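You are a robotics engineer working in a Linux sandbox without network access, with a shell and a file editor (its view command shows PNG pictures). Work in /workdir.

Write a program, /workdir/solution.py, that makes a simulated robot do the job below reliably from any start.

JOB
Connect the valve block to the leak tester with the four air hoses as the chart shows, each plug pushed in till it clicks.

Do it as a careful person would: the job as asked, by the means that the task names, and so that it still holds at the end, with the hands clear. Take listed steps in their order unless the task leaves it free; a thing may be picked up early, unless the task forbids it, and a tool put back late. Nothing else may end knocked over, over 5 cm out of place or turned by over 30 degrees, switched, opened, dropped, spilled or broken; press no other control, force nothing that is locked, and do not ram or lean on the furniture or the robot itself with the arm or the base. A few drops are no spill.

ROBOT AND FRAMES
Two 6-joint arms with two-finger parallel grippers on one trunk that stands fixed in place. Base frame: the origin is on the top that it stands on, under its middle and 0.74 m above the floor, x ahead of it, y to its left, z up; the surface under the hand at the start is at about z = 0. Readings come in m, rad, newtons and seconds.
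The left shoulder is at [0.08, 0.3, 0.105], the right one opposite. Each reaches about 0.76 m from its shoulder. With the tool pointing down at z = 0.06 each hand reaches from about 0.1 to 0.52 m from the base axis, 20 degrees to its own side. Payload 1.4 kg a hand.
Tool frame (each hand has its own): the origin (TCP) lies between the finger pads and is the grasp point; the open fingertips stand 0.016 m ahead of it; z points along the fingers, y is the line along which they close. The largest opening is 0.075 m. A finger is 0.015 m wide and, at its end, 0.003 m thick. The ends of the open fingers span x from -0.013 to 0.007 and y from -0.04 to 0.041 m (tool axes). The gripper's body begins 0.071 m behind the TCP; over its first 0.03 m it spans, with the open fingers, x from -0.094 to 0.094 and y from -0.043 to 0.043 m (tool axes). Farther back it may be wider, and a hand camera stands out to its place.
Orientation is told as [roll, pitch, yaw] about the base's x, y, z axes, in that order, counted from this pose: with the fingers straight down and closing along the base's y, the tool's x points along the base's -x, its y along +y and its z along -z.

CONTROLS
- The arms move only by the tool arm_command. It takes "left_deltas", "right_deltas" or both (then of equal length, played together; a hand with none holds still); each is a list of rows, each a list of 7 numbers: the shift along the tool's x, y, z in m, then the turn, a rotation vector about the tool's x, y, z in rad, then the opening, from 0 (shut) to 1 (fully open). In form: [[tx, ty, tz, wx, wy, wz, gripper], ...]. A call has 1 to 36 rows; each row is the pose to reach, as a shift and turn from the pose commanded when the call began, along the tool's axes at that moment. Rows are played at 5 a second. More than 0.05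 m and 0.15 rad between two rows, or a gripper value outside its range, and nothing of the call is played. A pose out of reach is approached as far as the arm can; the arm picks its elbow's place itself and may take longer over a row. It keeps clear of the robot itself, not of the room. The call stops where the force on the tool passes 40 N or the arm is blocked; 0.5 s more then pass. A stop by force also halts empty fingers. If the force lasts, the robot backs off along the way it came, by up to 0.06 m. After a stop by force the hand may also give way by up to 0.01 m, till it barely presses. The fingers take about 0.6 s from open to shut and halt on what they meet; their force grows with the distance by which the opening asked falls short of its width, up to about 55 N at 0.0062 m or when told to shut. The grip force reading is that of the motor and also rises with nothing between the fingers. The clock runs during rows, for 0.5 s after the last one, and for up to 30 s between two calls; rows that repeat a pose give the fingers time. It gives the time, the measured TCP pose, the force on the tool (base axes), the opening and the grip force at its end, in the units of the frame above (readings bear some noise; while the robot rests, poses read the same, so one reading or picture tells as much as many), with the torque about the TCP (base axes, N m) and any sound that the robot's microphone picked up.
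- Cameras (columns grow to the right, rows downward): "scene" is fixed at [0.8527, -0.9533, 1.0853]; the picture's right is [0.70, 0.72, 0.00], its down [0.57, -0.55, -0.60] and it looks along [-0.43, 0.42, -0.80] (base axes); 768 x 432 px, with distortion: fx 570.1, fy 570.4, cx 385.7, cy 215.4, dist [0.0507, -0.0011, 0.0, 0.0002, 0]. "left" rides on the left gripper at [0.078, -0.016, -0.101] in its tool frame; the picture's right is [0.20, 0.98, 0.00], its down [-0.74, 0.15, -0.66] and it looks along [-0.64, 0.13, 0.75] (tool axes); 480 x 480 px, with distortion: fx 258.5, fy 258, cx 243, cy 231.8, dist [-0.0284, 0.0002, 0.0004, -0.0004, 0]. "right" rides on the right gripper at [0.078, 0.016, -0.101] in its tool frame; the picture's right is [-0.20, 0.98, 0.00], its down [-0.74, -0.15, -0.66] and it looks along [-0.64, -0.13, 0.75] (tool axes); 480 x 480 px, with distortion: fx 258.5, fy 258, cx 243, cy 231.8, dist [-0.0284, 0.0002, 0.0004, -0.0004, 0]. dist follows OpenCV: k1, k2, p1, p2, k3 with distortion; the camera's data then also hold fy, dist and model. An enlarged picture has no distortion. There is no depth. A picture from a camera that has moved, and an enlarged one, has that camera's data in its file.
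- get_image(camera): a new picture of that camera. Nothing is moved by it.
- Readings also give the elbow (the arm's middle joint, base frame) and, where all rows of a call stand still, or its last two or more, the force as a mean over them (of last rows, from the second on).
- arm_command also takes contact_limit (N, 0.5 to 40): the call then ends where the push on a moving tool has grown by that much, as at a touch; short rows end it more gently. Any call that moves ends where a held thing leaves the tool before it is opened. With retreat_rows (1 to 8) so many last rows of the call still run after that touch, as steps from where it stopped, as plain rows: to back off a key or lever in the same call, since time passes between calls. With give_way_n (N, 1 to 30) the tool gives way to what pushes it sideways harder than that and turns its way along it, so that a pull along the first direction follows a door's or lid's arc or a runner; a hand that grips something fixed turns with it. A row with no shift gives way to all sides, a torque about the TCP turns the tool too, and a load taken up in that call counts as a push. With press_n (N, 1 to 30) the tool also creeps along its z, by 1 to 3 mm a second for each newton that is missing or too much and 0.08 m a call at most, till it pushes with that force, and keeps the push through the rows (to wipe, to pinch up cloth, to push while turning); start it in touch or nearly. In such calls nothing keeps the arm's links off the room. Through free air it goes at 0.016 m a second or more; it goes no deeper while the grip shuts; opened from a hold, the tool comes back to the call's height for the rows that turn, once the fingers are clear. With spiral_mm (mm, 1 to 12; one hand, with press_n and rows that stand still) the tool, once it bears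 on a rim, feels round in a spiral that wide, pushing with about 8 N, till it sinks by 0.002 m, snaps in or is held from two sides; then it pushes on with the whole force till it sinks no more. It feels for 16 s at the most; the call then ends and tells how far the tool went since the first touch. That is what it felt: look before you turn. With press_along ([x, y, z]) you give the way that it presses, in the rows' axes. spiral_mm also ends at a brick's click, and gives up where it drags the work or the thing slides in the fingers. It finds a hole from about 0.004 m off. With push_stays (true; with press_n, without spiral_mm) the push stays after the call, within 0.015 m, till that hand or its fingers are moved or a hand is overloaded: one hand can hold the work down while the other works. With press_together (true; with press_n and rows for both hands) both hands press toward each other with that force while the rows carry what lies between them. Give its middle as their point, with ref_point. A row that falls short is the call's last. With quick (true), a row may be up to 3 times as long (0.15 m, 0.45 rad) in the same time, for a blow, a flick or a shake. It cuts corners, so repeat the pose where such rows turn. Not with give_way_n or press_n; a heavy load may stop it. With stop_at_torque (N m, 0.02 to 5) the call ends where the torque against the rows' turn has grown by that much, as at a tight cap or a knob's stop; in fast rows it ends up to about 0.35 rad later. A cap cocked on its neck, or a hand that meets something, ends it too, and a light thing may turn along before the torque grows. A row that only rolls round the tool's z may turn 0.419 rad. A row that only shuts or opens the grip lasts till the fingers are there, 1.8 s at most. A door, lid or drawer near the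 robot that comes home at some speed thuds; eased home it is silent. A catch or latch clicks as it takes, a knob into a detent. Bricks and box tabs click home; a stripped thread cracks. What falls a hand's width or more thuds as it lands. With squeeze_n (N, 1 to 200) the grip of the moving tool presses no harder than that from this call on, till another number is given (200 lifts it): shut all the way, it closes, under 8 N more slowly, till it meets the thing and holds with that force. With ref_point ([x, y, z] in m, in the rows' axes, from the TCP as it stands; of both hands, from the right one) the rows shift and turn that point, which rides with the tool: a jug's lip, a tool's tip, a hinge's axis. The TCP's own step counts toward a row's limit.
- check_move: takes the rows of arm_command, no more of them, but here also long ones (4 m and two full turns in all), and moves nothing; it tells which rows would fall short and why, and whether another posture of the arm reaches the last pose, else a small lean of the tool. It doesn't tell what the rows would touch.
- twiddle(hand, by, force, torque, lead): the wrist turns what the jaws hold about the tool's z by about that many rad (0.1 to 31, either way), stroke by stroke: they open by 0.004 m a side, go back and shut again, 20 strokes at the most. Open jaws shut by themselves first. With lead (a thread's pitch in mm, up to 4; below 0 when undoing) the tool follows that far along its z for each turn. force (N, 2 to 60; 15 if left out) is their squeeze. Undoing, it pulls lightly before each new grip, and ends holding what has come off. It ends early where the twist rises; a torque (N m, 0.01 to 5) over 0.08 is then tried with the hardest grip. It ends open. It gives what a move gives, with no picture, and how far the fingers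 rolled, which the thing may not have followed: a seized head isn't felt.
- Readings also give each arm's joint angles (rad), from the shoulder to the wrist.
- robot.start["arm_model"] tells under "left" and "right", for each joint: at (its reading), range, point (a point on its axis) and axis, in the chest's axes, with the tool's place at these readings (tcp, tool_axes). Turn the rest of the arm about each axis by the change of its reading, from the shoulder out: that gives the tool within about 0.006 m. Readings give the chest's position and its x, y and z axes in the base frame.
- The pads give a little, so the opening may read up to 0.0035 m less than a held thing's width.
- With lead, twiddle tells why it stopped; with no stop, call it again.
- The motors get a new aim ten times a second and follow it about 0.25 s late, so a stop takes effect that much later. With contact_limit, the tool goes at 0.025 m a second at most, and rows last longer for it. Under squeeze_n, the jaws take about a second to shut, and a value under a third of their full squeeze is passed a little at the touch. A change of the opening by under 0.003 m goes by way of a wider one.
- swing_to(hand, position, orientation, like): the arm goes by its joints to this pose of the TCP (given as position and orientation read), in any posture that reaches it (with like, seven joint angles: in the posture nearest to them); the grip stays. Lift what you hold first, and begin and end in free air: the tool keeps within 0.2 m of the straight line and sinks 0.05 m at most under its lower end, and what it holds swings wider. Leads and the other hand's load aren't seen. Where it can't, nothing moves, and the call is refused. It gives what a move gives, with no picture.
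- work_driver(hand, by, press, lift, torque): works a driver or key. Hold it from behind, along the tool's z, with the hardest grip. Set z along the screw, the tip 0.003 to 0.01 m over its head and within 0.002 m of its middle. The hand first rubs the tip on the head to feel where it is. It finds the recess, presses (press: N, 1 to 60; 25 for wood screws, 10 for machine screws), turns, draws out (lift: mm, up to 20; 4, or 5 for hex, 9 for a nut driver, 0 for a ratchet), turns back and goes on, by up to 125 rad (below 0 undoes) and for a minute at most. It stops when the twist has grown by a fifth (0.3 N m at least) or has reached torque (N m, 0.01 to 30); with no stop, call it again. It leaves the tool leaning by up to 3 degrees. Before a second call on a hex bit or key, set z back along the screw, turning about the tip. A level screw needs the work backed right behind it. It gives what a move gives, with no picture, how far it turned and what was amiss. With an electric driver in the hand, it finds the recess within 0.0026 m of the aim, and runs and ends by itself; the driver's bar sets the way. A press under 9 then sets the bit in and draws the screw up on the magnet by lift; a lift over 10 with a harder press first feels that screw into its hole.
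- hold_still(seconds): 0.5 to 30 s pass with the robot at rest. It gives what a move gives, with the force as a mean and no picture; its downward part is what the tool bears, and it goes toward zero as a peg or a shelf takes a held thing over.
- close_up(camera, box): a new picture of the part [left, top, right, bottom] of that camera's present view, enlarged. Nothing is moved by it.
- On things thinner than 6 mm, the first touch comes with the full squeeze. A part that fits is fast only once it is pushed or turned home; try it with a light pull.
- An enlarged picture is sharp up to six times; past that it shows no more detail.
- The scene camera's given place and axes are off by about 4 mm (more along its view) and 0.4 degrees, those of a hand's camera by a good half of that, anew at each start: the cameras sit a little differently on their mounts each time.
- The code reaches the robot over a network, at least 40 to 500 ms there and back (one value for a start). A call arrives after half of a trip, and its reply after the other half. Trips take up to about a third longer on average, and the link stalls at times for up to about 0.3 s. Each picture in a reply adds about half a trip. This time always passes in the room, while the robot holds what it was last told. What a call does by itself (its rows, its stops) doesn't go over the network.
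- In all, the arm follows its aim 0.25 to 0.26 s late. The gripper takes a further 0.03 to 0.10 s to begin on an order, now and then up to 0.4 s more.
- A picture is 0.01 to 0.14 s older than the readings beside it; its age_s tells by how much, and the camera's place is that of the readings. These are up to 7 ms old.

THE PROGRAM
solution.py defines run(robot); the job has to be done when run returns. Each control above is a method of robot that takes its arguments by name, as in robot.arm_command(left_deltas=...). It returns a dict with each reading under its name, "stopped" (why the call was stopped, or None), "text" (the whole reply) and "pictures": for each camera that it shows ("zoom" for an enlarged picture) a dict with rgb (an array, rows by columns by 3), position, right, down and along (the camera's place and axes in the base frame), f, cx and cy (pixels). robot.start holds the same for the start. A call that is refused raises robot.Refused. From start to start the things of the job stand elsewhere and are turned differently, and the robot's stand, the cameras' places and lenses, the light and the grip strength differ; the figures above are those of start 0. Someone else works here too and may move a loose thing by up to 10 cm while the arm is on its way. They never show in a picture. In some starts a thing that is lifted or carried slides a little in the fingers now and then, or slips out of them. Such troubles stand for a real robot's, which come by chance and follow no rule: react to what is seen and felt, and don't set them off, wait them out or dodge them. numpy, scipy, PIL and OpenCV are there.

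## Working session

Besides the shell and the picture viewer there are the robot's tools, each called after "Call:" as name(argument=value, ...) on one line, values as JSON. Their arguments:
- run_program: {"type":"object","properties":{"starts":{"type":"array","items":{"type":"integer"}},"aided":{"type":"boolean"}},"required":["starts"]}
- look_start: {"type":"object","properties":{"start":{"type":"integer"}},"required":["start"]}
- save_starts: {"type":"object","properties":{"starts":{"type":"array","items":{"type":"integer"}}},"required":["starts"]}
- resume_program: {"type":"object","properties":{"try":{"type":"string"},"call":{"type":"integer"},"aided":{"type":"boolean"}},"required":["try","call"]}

Start 0 reads:
clock: 0.0
left_position: [0.3976, 0.293, 0.1083]
left_orientation: [-0.016, 0.011, 0.004]
left_force: [-0.2, 0.6, -0.5]
left_torque: [-0.02, 0.0, 0.01]
left_opening: 0.075
left_grasp_force: 0.2
left_joint angles: [0.01, 0.438, 0.0, 1.356, 1.358, 1.555, 0.014]
left_elbow: [0.1905, 0.2996, 0.3425]
right_position: [0.1874, -0.6307, 0.1167]
right_orientation: [-0.007, 0.005, -0.021]
right_force: [-1.1, 0.1, 0.5]
right_torque: [-0.03, -0.01, -0.01]
right_opening: 0.0749
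right_grasp_force: 0.0
right_joint angles: [-1.091, 0.391, 0.0, 1.389, 1.36, 1.58, -1.07]
right_elbow: [0.1164, -0.4061, 0.345]
chest position: [-0.0, -0.0, 0.1051]
chest axes: [[1.0, 0.0, 0.0], [0.0, 1.0, 0.0], [0.0, 0.0, 1.0]]
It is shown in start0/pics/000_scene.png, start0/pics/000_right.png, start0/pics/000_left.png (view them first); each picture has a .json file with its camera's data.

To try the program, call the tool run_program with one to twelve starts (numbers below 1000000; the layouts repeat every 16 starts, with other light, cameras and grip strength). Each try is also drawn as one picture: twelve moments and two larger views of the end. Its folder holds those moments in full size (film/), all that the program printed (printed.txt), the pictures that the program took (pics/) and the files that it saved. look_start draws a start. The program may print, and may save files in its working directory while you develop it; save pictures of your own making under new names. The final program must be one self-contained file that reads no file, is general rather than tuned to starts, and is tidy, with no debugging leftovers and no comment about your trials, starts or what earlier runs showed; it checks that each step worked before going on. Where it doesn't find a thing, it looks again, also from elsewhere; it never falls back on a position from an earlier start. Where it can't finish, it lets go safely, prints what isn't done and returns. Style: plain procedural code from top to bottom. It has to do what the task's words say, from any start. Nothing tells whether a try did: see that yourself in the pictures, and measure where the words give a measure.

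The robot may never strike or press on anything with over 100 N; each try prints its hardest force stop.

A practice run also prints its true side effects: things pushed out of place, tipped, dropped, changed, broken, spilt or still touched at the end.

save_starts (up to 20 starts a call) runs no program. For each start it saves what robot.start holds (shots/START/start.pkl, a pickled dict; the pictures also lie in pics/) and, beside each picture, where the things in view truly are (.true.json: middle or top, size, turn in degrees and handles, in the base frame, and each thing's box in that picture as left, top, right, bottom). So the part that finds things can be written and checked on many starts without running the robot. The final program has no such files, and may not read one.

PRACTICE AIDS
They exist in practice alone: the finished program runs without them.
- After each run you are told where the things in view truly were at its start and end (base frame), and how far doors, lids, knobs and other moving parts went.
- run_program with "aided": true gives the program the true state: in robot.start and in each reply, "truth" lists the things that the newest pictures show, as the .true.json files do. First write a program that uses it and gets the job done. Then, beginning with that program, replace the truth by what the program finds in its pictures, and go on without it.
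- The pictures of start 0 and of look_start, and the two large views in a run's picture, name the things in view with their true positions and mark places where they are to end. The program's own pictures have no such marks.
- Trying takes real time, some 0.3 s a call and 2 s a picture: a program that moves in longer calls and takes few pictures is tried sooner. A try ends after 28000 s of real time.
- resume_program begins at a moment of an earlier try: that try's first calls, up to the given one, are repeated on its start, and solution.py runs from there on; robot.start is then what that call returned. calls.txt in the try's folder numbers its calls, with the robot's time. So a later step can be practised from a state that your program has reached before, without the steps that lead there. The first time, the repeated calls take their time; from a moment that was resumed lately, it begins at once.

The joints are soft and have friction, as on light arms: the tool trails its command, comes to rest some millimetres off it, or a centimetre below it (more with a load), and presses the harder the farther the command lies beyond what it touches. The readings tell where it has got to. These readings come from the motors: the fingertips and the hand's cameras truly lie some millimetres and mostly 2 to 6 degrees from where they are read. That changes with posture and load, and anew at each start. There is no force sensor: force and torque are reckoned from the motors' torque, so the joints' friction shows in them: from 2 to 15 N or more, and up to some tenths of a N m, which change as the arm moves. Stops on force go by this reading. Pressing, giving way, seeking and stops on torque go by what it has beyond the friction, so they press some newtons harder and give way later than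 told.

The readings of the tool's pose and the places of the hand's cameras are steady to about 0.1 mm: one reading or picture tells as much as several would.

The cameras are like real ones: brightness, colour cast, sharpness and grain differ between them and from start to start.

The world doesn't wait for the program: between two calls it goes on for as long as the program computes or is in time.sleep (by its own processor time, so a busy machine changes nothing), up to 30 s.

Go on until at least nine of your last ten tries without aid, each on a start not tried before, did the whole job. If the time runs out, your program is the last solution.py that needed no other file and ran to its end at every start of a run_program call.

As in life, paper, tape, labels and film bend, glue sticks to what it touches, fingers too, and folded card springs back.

```bash
cd /workdir; ls -laR . | head -50; cat start0/pics/*.json; nproc; free -g; python3 -c "import cv2, scipy, numpy; print(cv2.__version__, scipy.__version__, numpy.__version__)"
```

```text
.:
total 16
drwxr-xr-x  4 agent agent 4096 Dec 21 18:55 .
drwxr-xr-x 22 root  root  4096 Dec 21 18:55 ..
drwxr-xr-x  2 agent agent 4096 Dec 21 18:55 pics
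drwxr-xr-x  3 agent agent 4096 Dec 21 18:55 start0

./pics:
total 8
drwxr-xr-x 2 agent agent 4096 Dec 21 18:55 .
drwxr-xr-x 4 agent agent 4096 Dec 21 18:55 ..

./start0:
total 12
drwxr-xr-x 3 agent agent 4096 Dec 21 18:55 .
drwxr-xr-x 4 agent agent 4096 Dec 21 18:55 ..
drwxr-xr-x 2 agent agent 4096 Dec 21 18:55 pics

./start0/pics:
total 968
drwxr-xr-x 2 agent agent   4096 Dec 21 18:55 .
drwxr-xr-x 3 agent agent   4096 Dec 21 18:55 ..
-rw-r--r-- 1 agent agent    278 Jan  1  1970 000_left.json
-rw-r--r-- 1 agent agent 246507 Jan  1  1970 000_left.png
-rw-r--r-- 1 agent agent    276 Jan  1  1970 000_right.json
-rw-r--r-- 1 agent agent 280464 Jan  1  1970 000_right.png
-rw-r--r-- 1 agent agent    272 Jan  1  1970 000_scene.json
-rw-r--r-- 1 agent agent 435711 Jan  1  1970 000_scene.png
{"position": [0.3203, 0.2787, 0.2101], "right": [-0.2065, 0.9783, -0.0127], "down": [0.7455, 0.1658, 0.6456], "along": [0.6336, 0.1238, -0.7637], "f": 258.5, "cx": 243.0, "cy": 231.8, "fy": 258.0, "dist": [-0.0284, 0.0002, 0.0004, -0.0004, 0], "model": "radial", "age_s": 0.031}{"position": [0.11, -0.6127, 0.2178], "right": [0.2237, 0.9746, -0.0071], "down": [0.7393, -0.165, 0.6528], "along": [0.635, -0.1513, -0.7575], "f": 258.5, "cx": 243.0, "cy": 231.8, "fy": 258.0, "dist": [-0.0284, 0.0002, 0.0004, -0.0004, 0], "model": "radial", "age_s": 0.034}{"position": [0.8527, -0.9533, 1.0853], "right": [0.6957, 0.7184, 0.0], "down": [0.572, -0.5539, -0.6049], "along": [-0.4345, 0.4208, -0.7963], "f": 570.1, "cx": 385.7, "cy": 215.4, "fy": 570.4, "dist": [0.0507, -0.0011, 0.0, 0.0002, 0], "model": "radial", "age_s": 0.033}2
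               total        used        free      shared  buff/cache   available
Mem:               3           0           3           0           0           3
Swap:              0           0           0
4.12.0 1.16.1 2.3.5
```

View /workdir/start0/pics/000_scene.png

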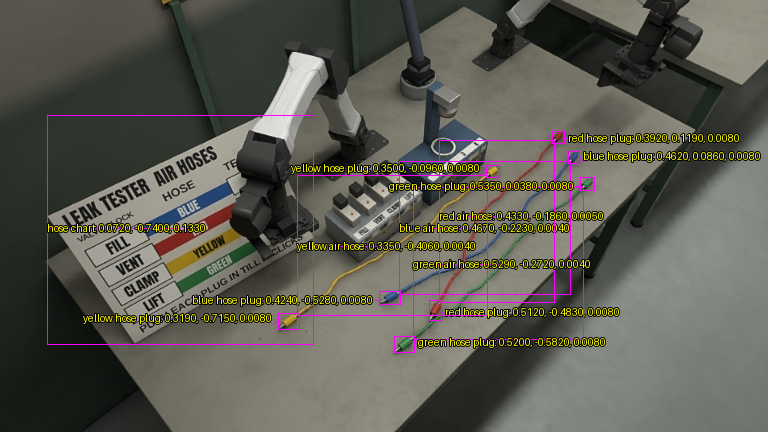

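View /workdir/start0/pics/000_left.png

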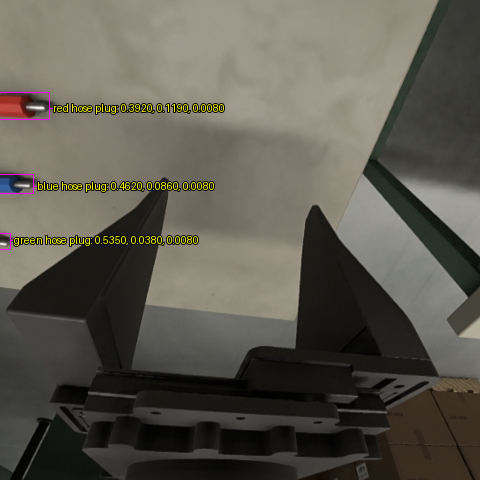

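View /workdir/start0/pics/000_right.png

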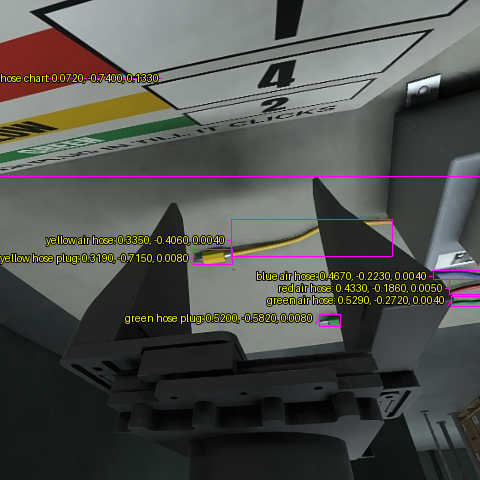

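Call:
save_starts(starts=[0,1,2,3,4,5,6,7,8,9,10,11,12,13,14,15])

```text
shots/0: start.pkl, pics/000_scene.true.json, pics/000_right.true.json, pics/000_left.true.json
shots/1: start.pkl, pics/000_scene.true.json, pics/000_right.true.json, pics/000_left.true.json
shots/2: start.pkl, pics/000_scene.true.json, pics/000_right.true.json, pics/000_left.true.json
shots/3: start.pkl, pics/000_scene.true.json, pics/000_right.true.json, pics/000_left.true.json
shots/4: start.pkl, pics/000_scene.true.json, pics/000_right.true.json, pics/000_left.true.json
shots/5: start.pkl, pics/000_scene.true.json, pics/000_right.true.json, pics/000_left.true.json
shots/6: start.pkl, pics/000_scene.true.json, pics/000_right.true.json, pics/000_left.true.json
shots/7: start.pkl, pics/000_scene.true.json, pics/000_right.true.json, pics/000_left.true.json
shots/8: start.pkl, pics/000_scene.true.json, pics/000_right.true.json, pics/000_left.true.json
shots/9: start.pkl, pics/000_scene.true.json, pics/000_right.true.json, pics/000_left.true.json
shots/10: start.pkl, pics/000_scene.true.json, pics/000_right.true.json, pics/000_left.true.json
shots/11: start.pkl, pics/000_scene.true.json, pics/000_right.true.json, pics/000_left.true.json
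shots/12: start.pkl, pics/000_scene.true.json, pics/000_right.true.json, pics/000_left.true.json
shots/13: start.pkl, pics/000_scene.true.json, pics/000_right.true.json, pics/000_left.true.json
shots/14: start.pkl, pics/000_scene.true.json, pics/000_right.true.json, pics/000_left.true.json
shots/15: start.pkl, pics/000_scene.true.json, pics/000_right.true.json, pics/000_left.true.json
```

```bash
cd /workdir; ls shots/0 shots/0/pics; cat shots/0/pics/000_scene.true.json; echo; python3 -c "
import pickle
d=pickle.load(open('shots/0/start.pkl','rb'))
for k,v in d.items():
    if k=='pictures':
        for c,p in v.items(): print(c,{a:(b if a!='rgb' else b.shape) for a,b in p.items()})
    else: print(k,':',v)
"
```

```text
shots/0:
pics
start.pkl

shots/0/pics:
000_left.json
000_left.png
000_left.true.json
000_right.json
000_right.png
000_right.true.json
000_scene.json
000_scene.png
000_scene.true.json
{"time_s": 0.0, "things": [{"name": "blue air hose", "centre": [0.467, -0.223, 0.004], "corners": [[0.429, -0.506, 0.007], [0.464, 0.065, 0.007], [0.464, 0.065, 0.007], [0.429, -0.506, 0.007]], "top_z": 0.008, "box": [399, 161, 570, 294]}, {"name": "blue hose plug", "centre": [0.424, -0.528, 0.008], "size": [0.015, 0.015, 0.048], "yaw": 178.0, "tilt": 90, "foot_top_z": [0.0, 0.015], "box": [379, 291, 400, 304]}, {"name": "blue hose plug", "centre": [0.462, 0.086, 0.008], "size": [0.015, 0.015, 0.048], "yaw": -157.0, "tilt": 90, "foot_top_z": [0.0, 0.015], "box": [568, 151, 579, 163]}, {"name": "red air hose", "centre": [0.433, -0.186, 0.005], "corners": [[0.506, -0.462, 0.008], [0.506, -0.462, 0.008], [0.394, 0.097, 0.007], [0.394, 0.097, 0.007]], "top_z": 0.009, "box": [439, 140, 554, 302]}, {"name": "red hose plug", "centre": [0.512, -0.483, 0.008], "size": [0.015, 0.015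, 0.048], "yaw": 41.0, "tilt": 89, "foot_top_z": [0.0, 0.016], "box": [429, 300, 441, 320]}, {"name": "red hose plug", "centre": [0.392, 0.119, 0.008], "size": [0.015, 0.015, 0.048], "yaw": -171.0, "tilt": 90, "foot_top_z": [0.0, 0.015], "box": [552, 131, 564, 143]}, {"name": "yellow air hose", "centre": [0.335, -0.406, 0.004], "corners": [[0.32, -0.693, 0.007], [0.349, -0.118, 0.007], [0.349, -0.118, 0.007], [0.32, -0.693, 0.007]], "top_z": 0.008, "box": [297, 175, 487, 315]}, {"name": "yellow hose plug", "centre": [0.319, -0.715, 0.008], "size": [0.015, 0.015, 0.048], "yaw": -179.0, "tilt": 90, "foot_top_z": [0.0, 0.015], "box": [278, 313, 299, 329]}, {"name": "yellow hose plug", "centre": [0.35, -0.096, 0.008], "size": [0.015, 0.015, 0.048], "yaw": -180.0, "tilt": 90, "foot_top_z": [0.0, 0.015], "box": [486, 165, 499, 177]}, {"name": "green air hose", "centre": [0.529, -0.272, 0.004], "corners": [[0.522, -0.56, 0.007], [0.522, -0.56, 0.007], [0.535, 0.016, 0.007], [0.535, 0.016, 0.007]], "top_z": 0.008, "box": [413, 187, 583, 339]}, {"name": "green hose plug", "centre": [0.52, -0.582, 0.008], "size": [0.015, 0.015, 0.048], "yaw": -165.0, "tilt": 90, "foot_top_z": [0.0, 0.015], "box": [394, 336, 414, 352]}, {"name": "green hose plug", "centre": [0.535, 0.038, 0.008], "size": [0.015, 0.015, 0.048], "yaw": -164.0, "tilt": 90, "foot_top_z": [0.0, 0.015], "box": [580, 177, 594, 190]}, {"name": "hose chart", "centre": [0.072, -0.74, 0.133], "size": [0.42, 0.193, 0.265], "yaw": 83.0, "tilt": 0, "foot_top_z": [0.0, 0.265], "box": [47, 115, 313, 344]}]}
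stopped : None
text : clock: 0.0
left_position: [0.3976, 0.293, 0.1083]
left_orientation: [-0.016, 0.011, 0.004]
left_force: [-0.2, 0.6, -0.5]
left_torque: [-0.02, 0.0, 0.01]
left_opening: 0.075
left_grasp_force: 0.2
left_joint angles: [0.01, 0.438, 0.0, 1.356, 1.358, 1.555, 0.014]
left_elbow: [0.1905, 0.2996, 0.3425]
right_position: [0.1874, -0.6307, 0.1167]
right_orientation: [-0.007, 0.005, -0.021]
right_force: [-1.1, 0.1, 0.5]
right_torque: [-0.03, -0.01, -0.01]
right_opening: 0.0749
right_grasp_force: 0.0
right_joint angles: [-1.091, 0.391, 0.0, 1.389, 1.36, 1.58, -1.07]
right_elbow: [0.1164, -0.4061, 0.345]
chest position: [-0.0, -0.0, 0.1051]
chest axes: [[1.0, 0.0, 0.0], [0.0, 1.0, 0.0], [0.0, 0.0, 1.0]]
clock : 0.0
left_position : [0.3976, 0.293, 0.1083]
left_orientation : [-0.016, 0.011, 0.004]
left_force : [-0.2, 0.6, -0.5]
left_torque : [-0.02, 0.0, 0.01]
left_opening : 0.075
left_grasp_force : 0.2
left_joint angles : [0.01, 0.438, 0.0, 1.356, 1.358, 1.555, 0.014]
left_elbow : [0.1905, 0.2996, 0.3425]
right_position : [0.1874, -0.6307, 0.1167]
right_orientation : [-0.007, 0.005, -0.021]
right_force : [-1.1, 0.1, 0.5]
right_torque : [-0.03, -0.01, -0.01]
right_opening : 0.0749
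right_grasp_force : 0.0
right_joint angles : [-1.091, 0.391, 0.0, 1.389, 1.36, 1.58, -1.07]
right_elbow : [0.1164, -0.4061, 0.345]
chest position : [-0.0, -0.0, 0.1051]
chest axes : [[1.0, 0.0, 0.0], [0.0, 1.0, 0.0], [0.0, 0.0, 1.0]]
scene {'position': array([ 0.8527, -0.9533,  1.0853]), 'right': array([0.6957, 0.7184, 0.    ]), 'down': array([ 0.572 , -0.5539, -0.6049]), 'along': array([-0.4345,  0.4208, -0.7963]), 'f': 570.1, 'cx': 385.7, 'cy': 215.4, 'fy': 570.4, 'dist': array([ 0.0507, -0.0011,  0.    ,  0.0002,  0.    ]), 'model': 'radial', 'age_s': 0.033, 'rgb': (432, 768, 3)}
right {'position': array([ 0.11  , -0.6127,  0.2178]), 'right': array([ 0.2237,  0.9746, -0.0071]), 'down': array([ 0.7393, -0.165 ,  0.6528]), 'along': array([ 0.635 , -0.1513, -0.7575]), 'f': 258.5, 'cx': 243.0, 'cy': 231.8, 'fy': 258.0, 'dist': array([-0.0284,  0.0002,  0.0004, -0.0004,  0.    ]), 'model': 'radial', 'age_s': 0.034, 'rgb': (480, 480, 3)}
left {'position': array([0.3203, 0.2787, 0.2101]), 'right': array([-0.2065,  0.9783, -0.0127]), 'down': array([0.7455, 0.1658, 0.6456]), 'along': array([ 0.6336,  0.1238, -0.7637]), 'f': 258.5, 'cx': 243.0, 'cy': 231.8, 'fy': 258.0, 'dist': array([-0.0284,  0.0002,  0.0004, -0.0004,  0.    ]), 'model': 'radial', 'age_s': 0.031, 'rgb': (480, 480, 3)}
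arm_model : {'left': {'at': [0.01082, 0.43825, 0.0, 1.35612, 1.35804, 1.55509, 0.01449], 'range': [[-2.58309, 3.01942], [-1.53589, 2.05949], [0.0, 0.0], [0.03491, 3.05433], [-1.53589, 1.53589], [0.03491, 3.10669], [-2.05949, 2.05949]], 'point': [[0.06, 0.3, -0.0409], [0.08, 0.2998, 0.0], [0.08, 0.2998, 0.0], [0.192, 0.2985, 0.2391], [0.4442, 0.2958, 0.2433], [0.4829, 0.2954, 0.1689], [0.443, 0.2953, 0.134]], 'axis': [[0.0, 0.0, -1.0], [0.0108, 0.9999, 0.0], [0.0, 0.0, 0.0], [0.0108, 0.9999, 0.0], [0.0108, 0.9999, 0.0], [0.9999, -0.0108, -0.0107], [0.0109, 0.0157, 0.9998]], 'slides': [False, False, False, False, False, False, False], 'tcp': [0.3976, 0.2931, 0.0035], 'tool_axes': [[-0.9999, -0.0036, 0.0109], [-0.0038, 0.9999, -0.0156], [-0.0109, -0.0157, -0.9998]]}, 'right': {'at': [-1.09048, 0.3913, 0.0, 1.38858, 1.35891, 1.57882, -1.06919], 'range': [[-2.58309, 3.01942], [-1.53589, 2.05949], [0.0, 0.0], [0.03491, 3.05433], [-1.53589, 1.53589], [0.03491, 3.10669], [-2.05949, 2.05949]], 'point': [[0.06, -0.3, -0.0409], [0.0693, -0.3177, 0.0], [0.0693, -0.3177, 0.0], [0.1158, -0.407, 0.2441], [0.2323, -0.6306, 0.2519], [0.2506, -0.6659, 0.178], [0.2321, -0.631, 0.1426]], 'axis': [[0.0, 0.0, 1.0], [0.8869, 0.462, 0.0], [0.0, 0.0, 0.0], [0.8869, 0.462, 0.0], [0.8869, 0.462, 0.0], [-0.462, 0.8869, -0.0028], [-0.0058, -0.0062, -1.0]], 'slides': [False, False, False, False, False, False, False], 'tcp': [0.1874, -0.6309, 0.0119], 'tool_axes': [[-0.9998, 0.0214, 0.0056], [0.0214, 0.9998, -0.0063], [-0.0058, -0.0062, -1.0]]}}
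```

```bash
cd /workdir; mkdir -p view; python3 -c "
import pickle,numpy as np,cv2
ims=[pickle.load(open(f'shots/{i}/start.pkl','rb'))['pictures']['scene']['rgb'] for i in range(16)]
for k in range(4):
    a=ims[4*k:4*k+4]
    m=np.vstack([np.hstack(a[:2]),np.hstack(a[2:])])
    cv2.imwrite(f'view/sc{k}.png',m[:,:,::-1])
"
```

```text
(no output)
```

View /workdir/view/sc0.png

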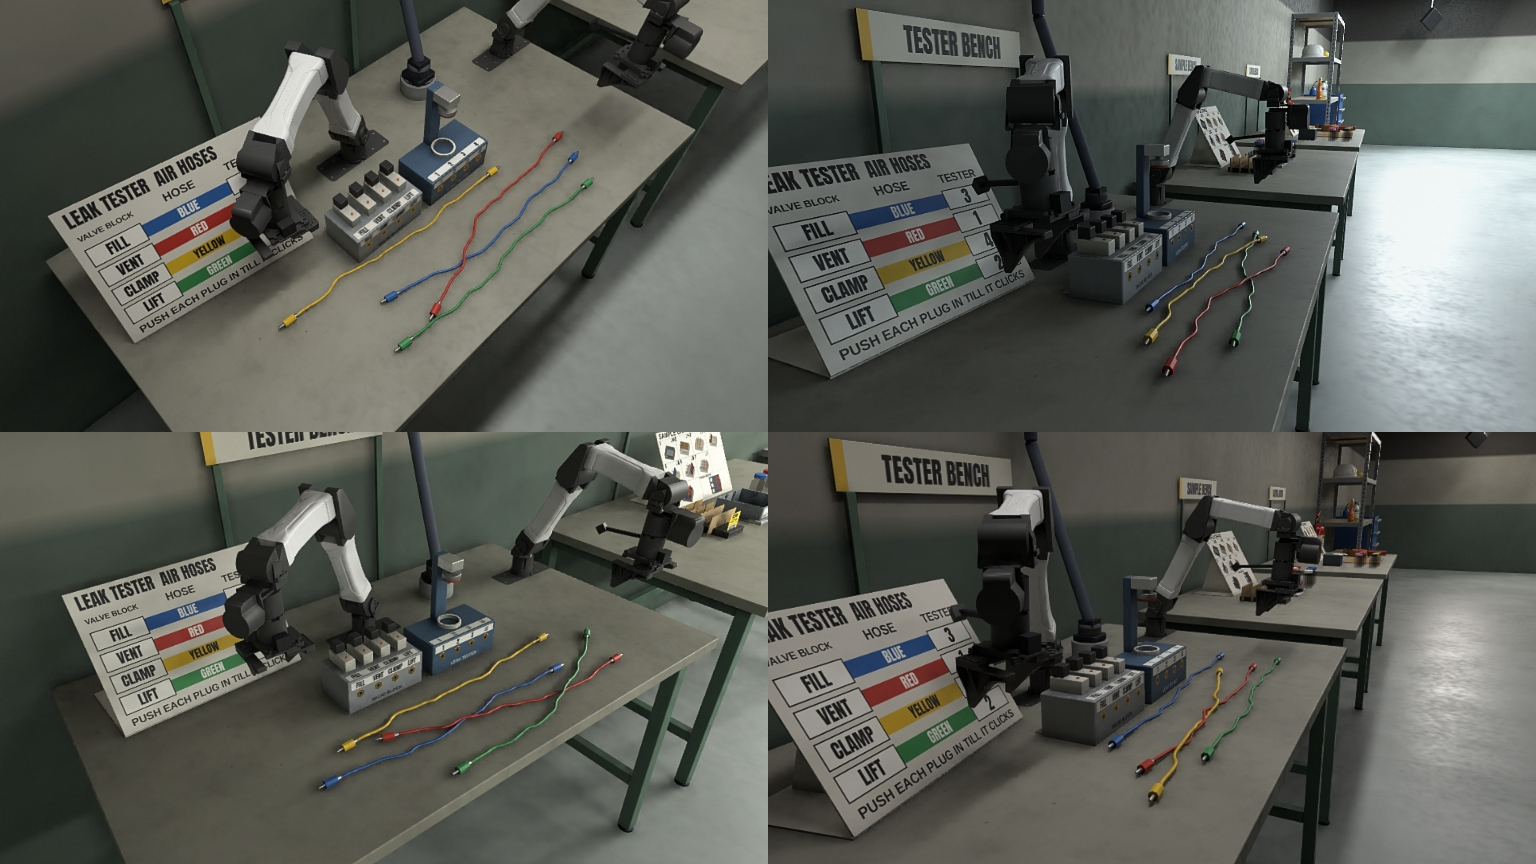

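View /workdir/view/sc1.png

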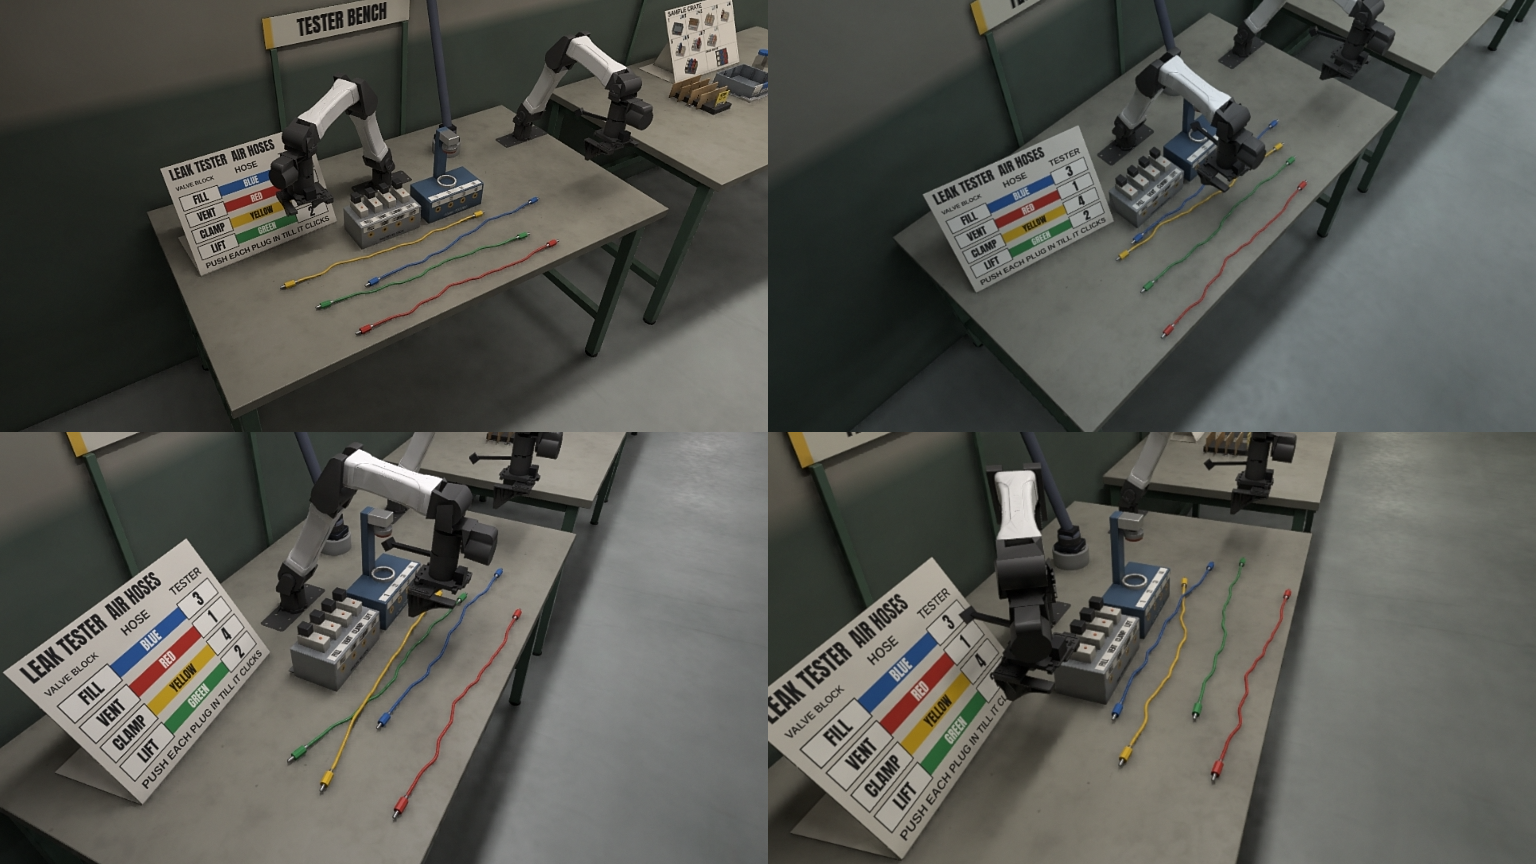

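View /workdir/view/sc2.png

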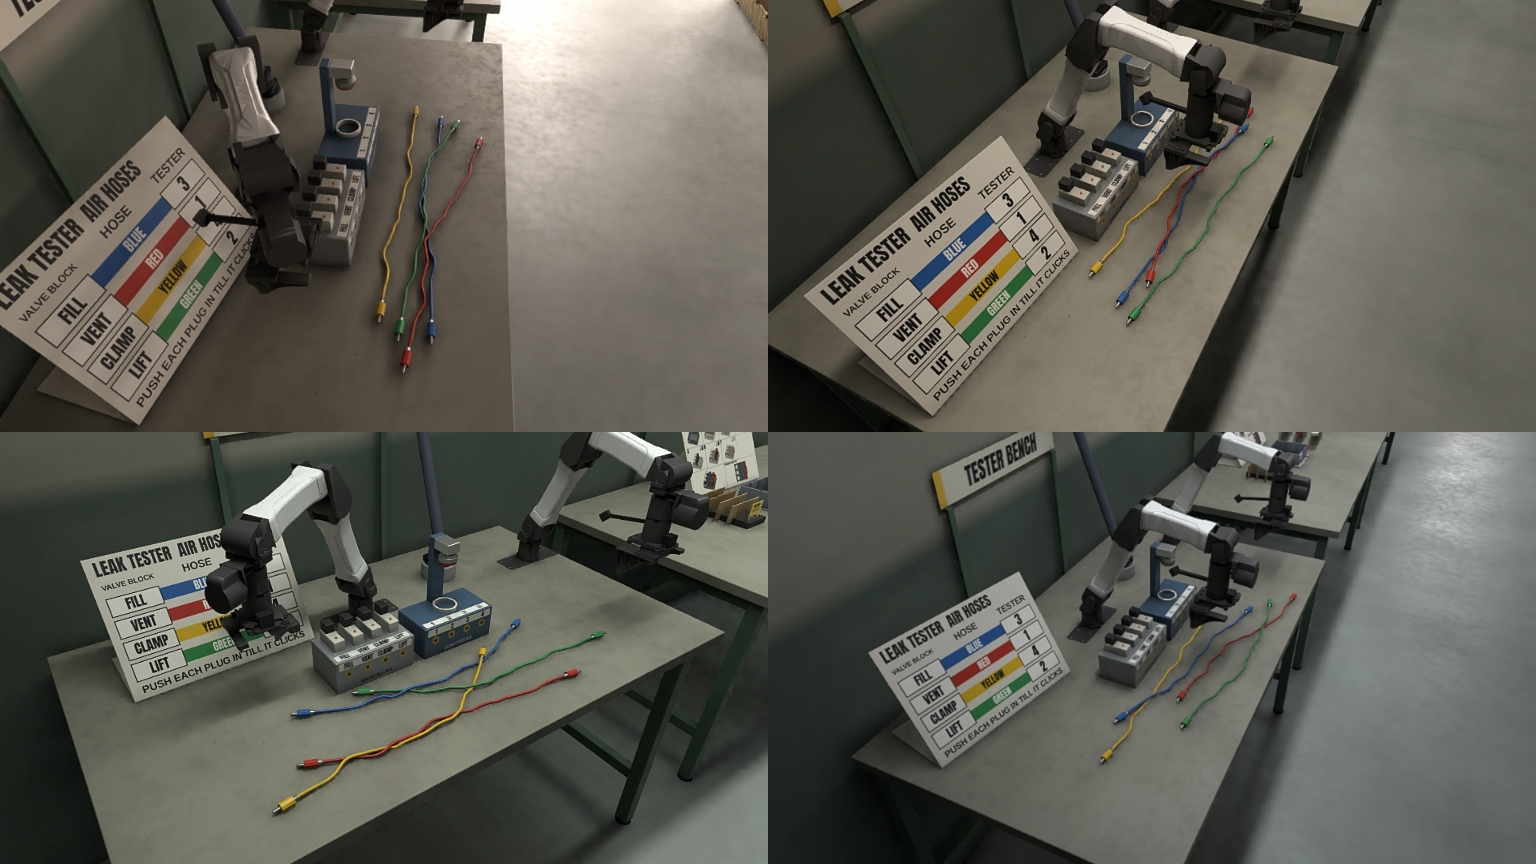

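View /workdir/view/sc3.png

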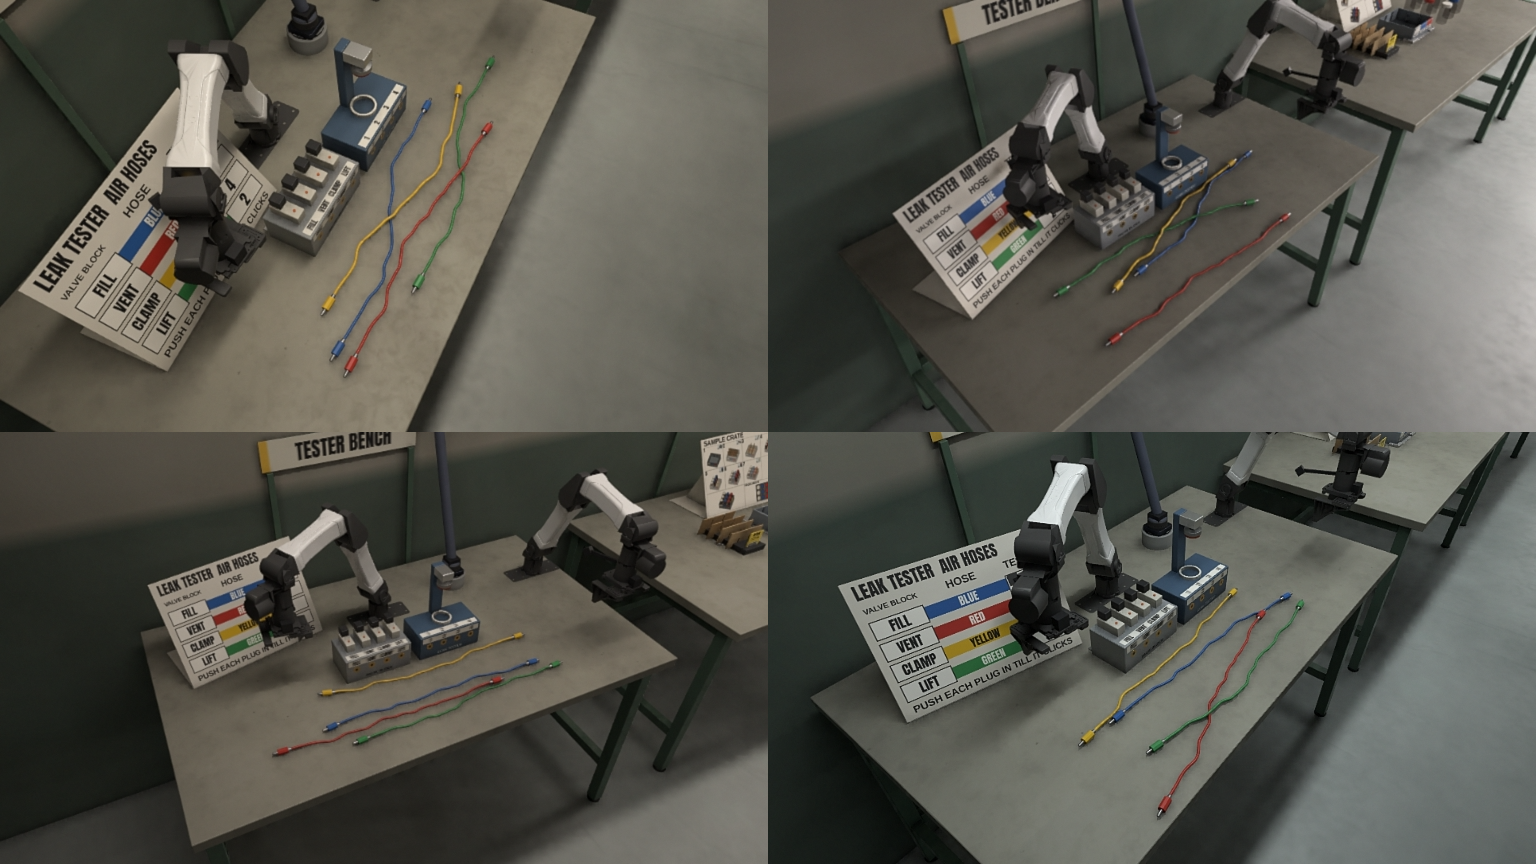

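```bash
cd /workdir; cat > solution.py <<'EOF'
import numpy as np, pickle
def proj(p, X):
    d=np.asarray(X)-p['position']; z=d@p['along']
    return p['cx']+p['f']*(d@p['right'])/z, p['cy']+p['f']*(d@p['down'])/z
def run(robot):
    s=robot.start['pictures']['scene']
    print([k for k in dir(robot) if not k.startswith('_')])
    out=[]
    for X,w in (([0.25,-0.40,0.04],128),([0.25,-0.2,0.06],128),([0.25,-0.3,0.06],256)):
        u,v=proj(s,X)
        r=robot.close_up(camera='scene',box=[u-w/2,v-w*9/32,u+w/2,v+w*9/32])
        print(r['text']); print({k:(v if k!='rgb' else v.shape) for k,v in r['pictures']['zoom'].items()})
    t=[t for t in robot.start['truth'] if 'plug' in t['name']] if isinstance(robot.start['truth'],list) else None
    print(robot.start['truth'])
    for k in t[:2]:
        u,v=proj(s,k['centre']);w=128
        r=robot.close_up(camera='scene',box=[u-w/2,v-w/2,u+w/2,v+w/2])
        print({k:(v if k!='rgb' else v.shape) for k,v in r['pictures']['zoom'].items()})
EOF
python3 - <<'EOF'
import json,numpy as np,pickle
for i in range(16):
    t=json.load(open(f'shots/{i}/pics/000_scene.true.json'))['things']
    d=pickle.load(open(f'shots/{i}/start.pkl','rb'))
    s=d['pictures']['scene']
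    print(i,'cam',s['position'].round(2),round(s['f']),'R',d['right_position'],'chart',[(x['centre'],x['yaw']) for x in t if 'chart' in x['name']])
    print('    ',[(x['name'][0],x['centre'][0],x['centre'][1]) for x in t if 'plug' in x['name']])
EOF
```

```text
0 cam [ 0.85 -0.95  1.09] 570 R [0.1874, -0.6307, 0.1167] chart [([0.072, -0.74, 0.133], 83.0)]
     [('b', 0.424, -0.528), ('b', 0.462, 0.086), ('r', 0.512, -0.483), ('r', 0.392, 0.119), ('y', 0.319, -0.715), ('y', 0.35, -0.096), ('g', 0.52, -0.582), ('g', 0.535, 0.038)]
1 cam [ 0.7  -1.36  0.38] 556 R [0.1869, -0.6301, 0.1173] chart [([-0.016, -0.663, 0.133], 85.0)]
     [('b', 0.369, -0.513), ('b', 0.391, 0.106), ('r', 0.47, -0.703), ('r', 0.537, -0.092), ('y', 0.412, -0.627), ('y', 0.467, -0.015), ('g', 0.534, -0.586), ('g', 0.444, 0.025)]
2 cam [ 1.12 -1.01  0.78] 570 R [0.1867, -0.6294, 0.117] chart [([-0.011, -0.711, 0.133], 94.0)]
     [('b', 0.46, -0.655), ('b', 0.472, -0.037), ('r', 0.424, -0.498), ('r', 0.53, 0.108), ('y', 0.398, -0.577), ('y', 0.362, 0.042), ('g', 0.579, -0.438), ('g', 0.418, 0.148)]
3 cam [ 0.78 -1.3   0.4 ] 570 R [0.1865, -0.629, 0.1171] chart [([0.06, -0.682, 0.133], 99.0)]
     [('b', 0.345, -0.497), ('b', 0.332, 0.123), ('r', 0.431, -0.561), ('r', 0.439, 0.056), ('y', 0.48, -0.629), ('y', 0.376, -0.02), ('g', 0.504, -0.477), ('g', 0.481, 0.143)]
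4 cam [ 1.39 -1.07  1.09] 570 R [0.1876, -0.6307, 0.1168] chart [([0.084, -0.735, 0.133], 93.0)]
     [('b', 0.448, -0.554), ('b', 0.39, 0.063), ('r', 0.58, -0.652), ('r', 0.572, -0.032), ('y', 0.345, -0.75), ('y', 0.357, -0.13), ('g', 0.457, -0.7), ('g', 0.504, -0.082)]
5 cam [ 0.97 -1.14  1.34] 570 R [0.3978, -0.2935, 0.1213] chart []
     [('b', 0.341, -0.542), ('b', 0.361, 0.078), ('r', 0.589, -0.691), ('r', 0.573, -0.071), ('y', 0.35, -0.608), ('y', 0.431, 0.007), ('g', 0.466, -0.633), ('g', 0.492, -0.014)]
6 cam [ 0.76 -1.17  0.81] 528 R [0.3983, -0.293, 0.1214] chart []
     [('b', 0.441, -0.546), ('b', 0.482, 0.073), ('r', 0.555, -0.705), ('r', 0.58, -0.086), ('y', 0.414, -0.717), ('y', 0.374, -0.098), ('g', 0.335, -0.691), ('g', 0.434, -0.08)]
7 cam [ 0.65 -1.25  0.76] 553 R [0.1861, -0.6279, 0.1178] chart [([0.048, -0.713, 0.133], 93.0)]
     [('b', 0.343, -0.531), ('b', 0.38, 0.088), ('r', 0.559, -0.612), ('r', 0.6, 0.007), ('y', 0.398, -0.631), ('y', 0.335, -0.019), ('g', 0.489, -0.48), ('g', 0.458, 0.139)]
8 cam [ 0.46 -1.18  0.86] 553 R [0.1872, -0.6288, 0.1173] chart [([-0.009, -0.639, 0.133], 79.0)]
     [('b', 0.483, -0.644), ('b', 0.465, -0.029), ('r', 0.444, -0.705), ('r', 0.562, -0.101), ('y', 0.388, -0.613), ('y', 0.398, 0.007), ('g', 0.427, -0.647), ('g', 0.502, -0.038)]
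9 cam [ 0.75 -1.13  0.95] 541 R [0.3986, -0.293, 0.1212] chart []
     [('b', 0.435, -0.622), ('b', 0.471, -0.008), ('r', 0.463, -0.551), ('r', 0.461, 0.063), ('y', 0.35, -0.582), ('g', 0.475, -0.645), ('g', 0.549, -0.029)]
10 cam [ 1.15 -0.95  0.77] 570 R [0.1877, -0.6298, 0.117] chart [([0.008, -0.667, 0.133], 91.0)]
     [('b', 0.333, -0.606), ('b', 0.325, -0.006), ('r', 0.464, -0.657), ('r', 0.542, -0.048), ('y', 0.525, -0.734), ('y', 0.373, -0.16), ('g', 0.342, -0.469), ('g', 0.472, 0.123)]
11 cam [ 0.83 -1.51  1.02] 570 R [0.398, -0.2938, 0.1222] chart []
     [('b', 0.332, -0.632), ('b', 0.474, -0.032), ('r', 0.437, -0.495), ('r', 0.582, 0.102), ('y', 0.36, -0.757), ('y', 0.37, -0.136), ('g', 0.484, -0.578), ('g', 0.521, 0.035)]
12 cam [ 0.66 -0.88  1.07] 570 R [0.1878, -0.6309, 0.1166] chart [([0.08, -0.63, 0.133], 94.0)]
     [('b', 0.448, -0.662), ('b', 0.356, -0.06), ('r', 0.484, -0.676), ('r', 0.509, -0.059), ('y', 0.389, -0.593), ('y', 0.405, 0.016), ('g', 0.527, -0.474), ('g', 0.441, 0.129)]
13 cam [ 1.17 -1.19  1.06] 570 R [0.1878, -0.6296, 0.1166] chart [([0.125, -0.701, 0.133], 105.0)]
     [('b', 0.444, -0.498), ('b', 0.324, 0.103), ('r', 0.552, -0.69), ('r', 0.586, -0.071), ('y', 0.441, -0.577), ('y', 0.318, 0.028), ('g', 0.356, -0.684), ('g', 0.477, -0.084)]
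14 cam [ 1.4  -0.91  1.12] 570 R [0.1866, -0.631, 0.1173] chart [([0.014, -0.717, 0.133], 103.0)]
     [('b', 0.448, -0.614), ('b', 0.464, 0.006), ('r', 0.47, -0.752), ('r', 0.485, -0.131), ('y', 0.327, -0.581), ('y', 0.349, 0.036), ('g', 0.522, -0.562), ('g', 0.501, 0.058)]
15 cam [ 0.89 -1.13  0.84] 508 R [0.1875, -0.6311, 0.1169] chart [([0.018, -0.683, 0.133], 76.0)]
     [('b', 0.391, -0.628), ('b', 0.464, -0.013), ('r', 0.596, -0.729), ('r', 0.451, -0.127), ('y', 0.379, -0.708), ('y', 0.34, -0.09), ('g', 0.502, -0.638), ('g', 0.511, -0.024)]
```

Call:
run_program(starts=[2], aided=true)

```text
start 2: the program ran to its end; ended at 1 s after 5 calls; force stops 0; side effects: none; picture: runs/002_start2/film.png
truly, at the start (base frame, m): blue air hose middle [0.472, -0.346, 0.004]; blue hose plug middle [0.46, -0.655, 0.008], turned -176.0 degrees; blue hose plug middle [0.472, -0.037, 0.008], turned 178.0 degrees; red air hose middle [0.503, -0.198, 0.005]; red hose plug middle [0.424, -0.498, 0.008], turned 139.0 degrees; red hose plug middle [0.53, 0.108, 0.008], turned -165.0 degrees; yellow air hose middle [0.381, -0.268, 0.004]; yellow hose plug middle [0.398, -0.577, 0.008], turned -173.0 degrees; yellow hose plug middle [0.362, 0.042, 0.008], turned -173.0 degrees; green air hose middle [0.535, -0.135, 0.005]; green hose plug middle [0.579, -0.438, 0.008], turned -171.0 degrees; green hose plug middle [0.418, 0.148, 0.008], turned 19.0 degrees; hose chart middle [-0.011, -0.711, 0.133], turned 94.0 degrees
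truly, at the end (base frame, m): blue air hose middle [0.472, -0.346, 0.004]; blue hose plug middle [0.46, -0.655, 0.008], turned -176.0 degrees; blue hose plug middle [0.472, -0.037, 0.008], turned 178.0 degrees; red air hose middle [0.503, -0.198, 0.005]; red hose plug middle [0.424, -0.498, 0.008], turned 139.0 degrees; red hose plug middle [0.53, 0.108, 0.008], turned -165.0 degrees; yellow air hose middle [0.381, -0.268, 0.004]; yellow hose plug middle [0.398, -0.577, 0.008], turned -173.0 degrees; yellow hose plug middle [0.362, 0.042, 0.008], turned -173.0 degrees; green air hose middle [0.535, -0.135, 0.005]; green hose plug middle [0.579, -0.438, 0.008], turned -171.0 degrees; green hose plug middle [0.418, 0.148, 0.008], turned 19.0 degrees; hose chart middle [-0.011, -0.711, 0.133], turned 94.0 degrees
 [[0.461, -0.633, 0.007], [0.461, -0.633, 0.007], [0.471, -0.059, 0.007], [0.471, -0.059, 0.007]], 'top_z': 0.008}, {'name': 'blue hose plug', 'centre': [0.46, -0.655, 0.008], 'size': [0.015, 0.015, 0.048], 'yaw': -176.0, 'tilt': 90, 'foot_top_z': [0.0, 0.015]}, {'name': 'blue hose plug', 'centre': [0.472, -0.037, 0.008], 'size': [0.015, 0.015, 0.048], 'yaw': 178.0, 'tilt': 90, 'foot_top_z': [0.0, 0.015]}, {'name': 'red air hose', 'centre': [0.503, -0.198, 0.005], 'corners': [[0.432, -0.477, 0.007], [0.531, 0.086, 0.007], [0.531, 0.086, 0.007], [0.432, -0.477, 0.007]], 'top_z': 0.009}, {'name': 'red hose plug', 'centre': [0.424, -0.498, 0.008], 'size': [0.015, 0.015, 0.048], 'yaw': 139.0, 'tilt': 90, 'foot_top_z': [0.0, 0.015]}, {'name': 'red hose plug', 'centre': [0.53, 0.108, 0.008], 'size': [0.015, 0.015, 0.048], 'yaw': -165.0, 'tilt': 90, 'foot_top_z': [0.0, 0.015]}, {'name': 'yellow air hose', 'centre': [0.381, -0.268, 0.004], 'corners': [[0.397, -0.555,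 0.007], [0.397, -0.555, 0.007], [0.364, 0.02, 0.007], [0.364, 0.02, 0.007]], 'top_z': 0.008}, {'name': 'yellow hose plug', 'centre': [0.398, -0.577, 0.008], 'size': [0.015, 0.015, 0.048], 'yaw': -173.0, 'tilt': 90, 'foot_top_z': [0.0, 0.015]}, {'name': 'yellow hose plug', 'centre': [0.362, 0.042, 0.008], 'size': [0.015, 0.015, 0.048], 'yaw': -173.0, 'tilt': 90, 'foot_top_z': [0.0, 0.015]}, {'name': 'green air hose', 'centre': [0.535, -0.135, 0.005], 'corners': [[0.579, -0.416, 0.007], [0.579, -0.416, 0.007], [0.43, 0.13, 0.007], [0.43, 0.13, 0.007]], 'top_z': 0.009}, {'name': 'green hose plug', 'centre': [0.579, -0.438, 0.008], 'size': [0.015, 0.015, 0.048], 'yaw': -171.0, 'tilt': 90, 'foot_top_z': [0.0, 0.015]}, {'name': 'green hose plug', 'centre': [0.418, 0.148, 0.008], 'size': [0.015, 0.015, 0.048], 'yaw': 19.0, 'tilt': 90, 'foot_top_z': [0.0, 0.015]}, {'name': 'hose chart', 'centre': [-0.011, -0.711, 0.133], 'size': [0.42, 0.193, 0.265], 'yaw': 94.0, 'tilt': 0, 'foot_top_z': [0.0, 0.265]}]
{'position': array([ 1.1161, -1.0066,  0.7758]), 'right': array([0.6011, 0.7992, 0.    ]), 'down': array([ 0.4338, -0.3263, -0.8399]), 'along': array([-0.6712,  0.5048, -0.5428]), 'f': 1953.3, 'cx': 597.4, 'cy': -243.4, 'age_s': 0.047, 'rgb': (435, 768, 3)}
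{'position': array([ 1.1161, -1.0066,  0.7758]), 'right': array([0.6011, 0.7992, 0.    ]), 'down': array([ 0.4338, -0.3263, -0.8399]), 'along': array([-0.6712,  0.5048, -0.5428]), 'f': 1943.6, 'cx': -175.3, 'cy': 146.5, 'age_s': 0.037, 'rgb': (435, 768, 3)}
```

```bash
cd /workdir; ls -R runs | head -40; head -c 2500 runs/002_start2/printed.txt; cat runs/002_start2/calls.txt
```

```text
runs:
002_start2

runs/002_start2:
calls.txt
film
film.png
pics
printed.txt
solution.py

runs/002_start2/film:
00_0s.png
01_0s.png
02_0s.png
03_0s.png
04_0s.png
05_0s.png
06_1s.png
07_1s.png
08_1s.png
09_1s.png
10_1s.png
11_1s.png

runs/002_start2/pics:
000_left.json
000_left.png
000_right.json
000_right.png
000_scene.json
000_scene.png
001_zoom.json
001_zoom.png
002_zoom.json
002_zoom.png
003_zoom.json
003_zoom.png
004_zoom.json
004_zoom.png
['Refused', 'start']
6.00 times; it has an f, cx and cy of its own
{'position': array([ 1.1161, -1.0066,  0.7758]), 'right': array([0.6011, 0.7992, 0.    ]), 'down': array([ 0.4338, -0.3263, -0.8399]), 'along': array([-0.6712,  0.5048, -0.5428]), 'f': 3423.4, 'cx': 479.2, 'cy': 100.1, 'age_s': 0.047, 'rgb': (435, 768, 3)}
6.01 times; it has an f, cx and cy of its own
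{'position': array([ 1.1161, -1.0066,  0.7758]), 'right': array([0.6011, 0.7992, 0.    ]), 'down': array([ 0.4338, -0.3263, -0.8399]), 'along': array([-0.6712,  0.5048, -0.5428]), 'f': 3427.7, 'cx': 76.2, 'cy': 311.3, 'age_s': 0.047, 'rgb': (435, 768, 3)}
3.01 times; it has an f, cx and cy of its own
{'position': array([ 1.1161, -1.0066,  0.7758]), 'right': array([0.6011, 0.7992, 0.    ]), 'down': array([ 0.4338, -0.3263, -0.8399]), 'along': array([-0.6712,  0.5048, -0.5428]), 'f': 1715.0, 'cx': 327.3, 'cy': 224.1, 'age_s': 0.024, 'rgb': (435, 768, 3)}
[{'name': 'blue air hose', 'centre': [0.472, -0.346, 0.004], 'corners': [[0.461, -0.633, 0.007], [0.461, -0.633, 0.007], [0.471, -0.059, 0.007], [0.471, -0.059, 0.007]], 'top_z': 0.008}, {'name': 'blue hose plug', 'centre': [0.46, -0.655, 0.008], 'size': [0.015, 0.015, 0.048], 'yaw': -176.0, 'tilt': 90, 'foot_top_z': [0.0, 0.015]}, {'name': 'blue hose plug', 'centre': [0.472, -0.037, 0.008], 'size': [0.015, 0.015, 0.048], 'yaw': 178.0, 'tilt': 90, 'foot_top_z': [0.0, 0.015]}, {'name': 'red air hose', 'centre': [0.503, -0.198, 0.005], 'corners': [[0.432, -0.477, 0.007], [0.531, 0.086, 0.007], [0.531, 0.086, 0.007], [0.432, -0.477, 0.007]], 'top_z': 0.009}, {'name': 'red hose plug', 'centre': [0.424, -0.498, 0.008], 'size': [0.015, 0.015, 0.048], 'yaw': 139.0, 'tilt': 90, 'foot_top_z': [0.0, 0.015]}, {'name': 'red hose plug', 'centre': [0.53, 0.108, 0.008], 'size': [0.015, 0.015, 0.048], 'yaw': -165.0, 'tilt': 90, 'foot_top_z': [0.0, 0.015]}, {'name': 'yellow air hose', 'centre': [0.381, -0.268, 0.004], 'corners': [[0.397, -0.555, 0.007], [0.397, -0.555, 0.007], [0.364, 0.02, 0.007], [0.364, 0.02, 0.007]], 'top_z': 0.008}, {'name': 'yellow hose plug', 'centre': [0.398, -0.577, 0.008], 'size': [0.015, 0.015, 0.048], 'yaw': -173.0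, 'tilt': 90, 'foot_top_z': [0.0, 0.015]}, {'name': 'yellow hose plug', 'centre': [0.362, 0.042, 0.008], 'size': [0.015, 0.015, 0.048], 'yaw': -173.0, 'tilt': 90, 'foot_top_z': [0.0, 0.015]}, {'name': 'green air hose', 'centre': [0.535, -0.135, 0.005], 'corners': [[0.579, -0.416, 0.007], [0.579, -0.416, 0.007], [0.43, 0.13,1 0.1 s close_up
2 0.2 s close_up
3 0.3 s close_up
4 0.4 s close_up
5 0.5 s close_up
```

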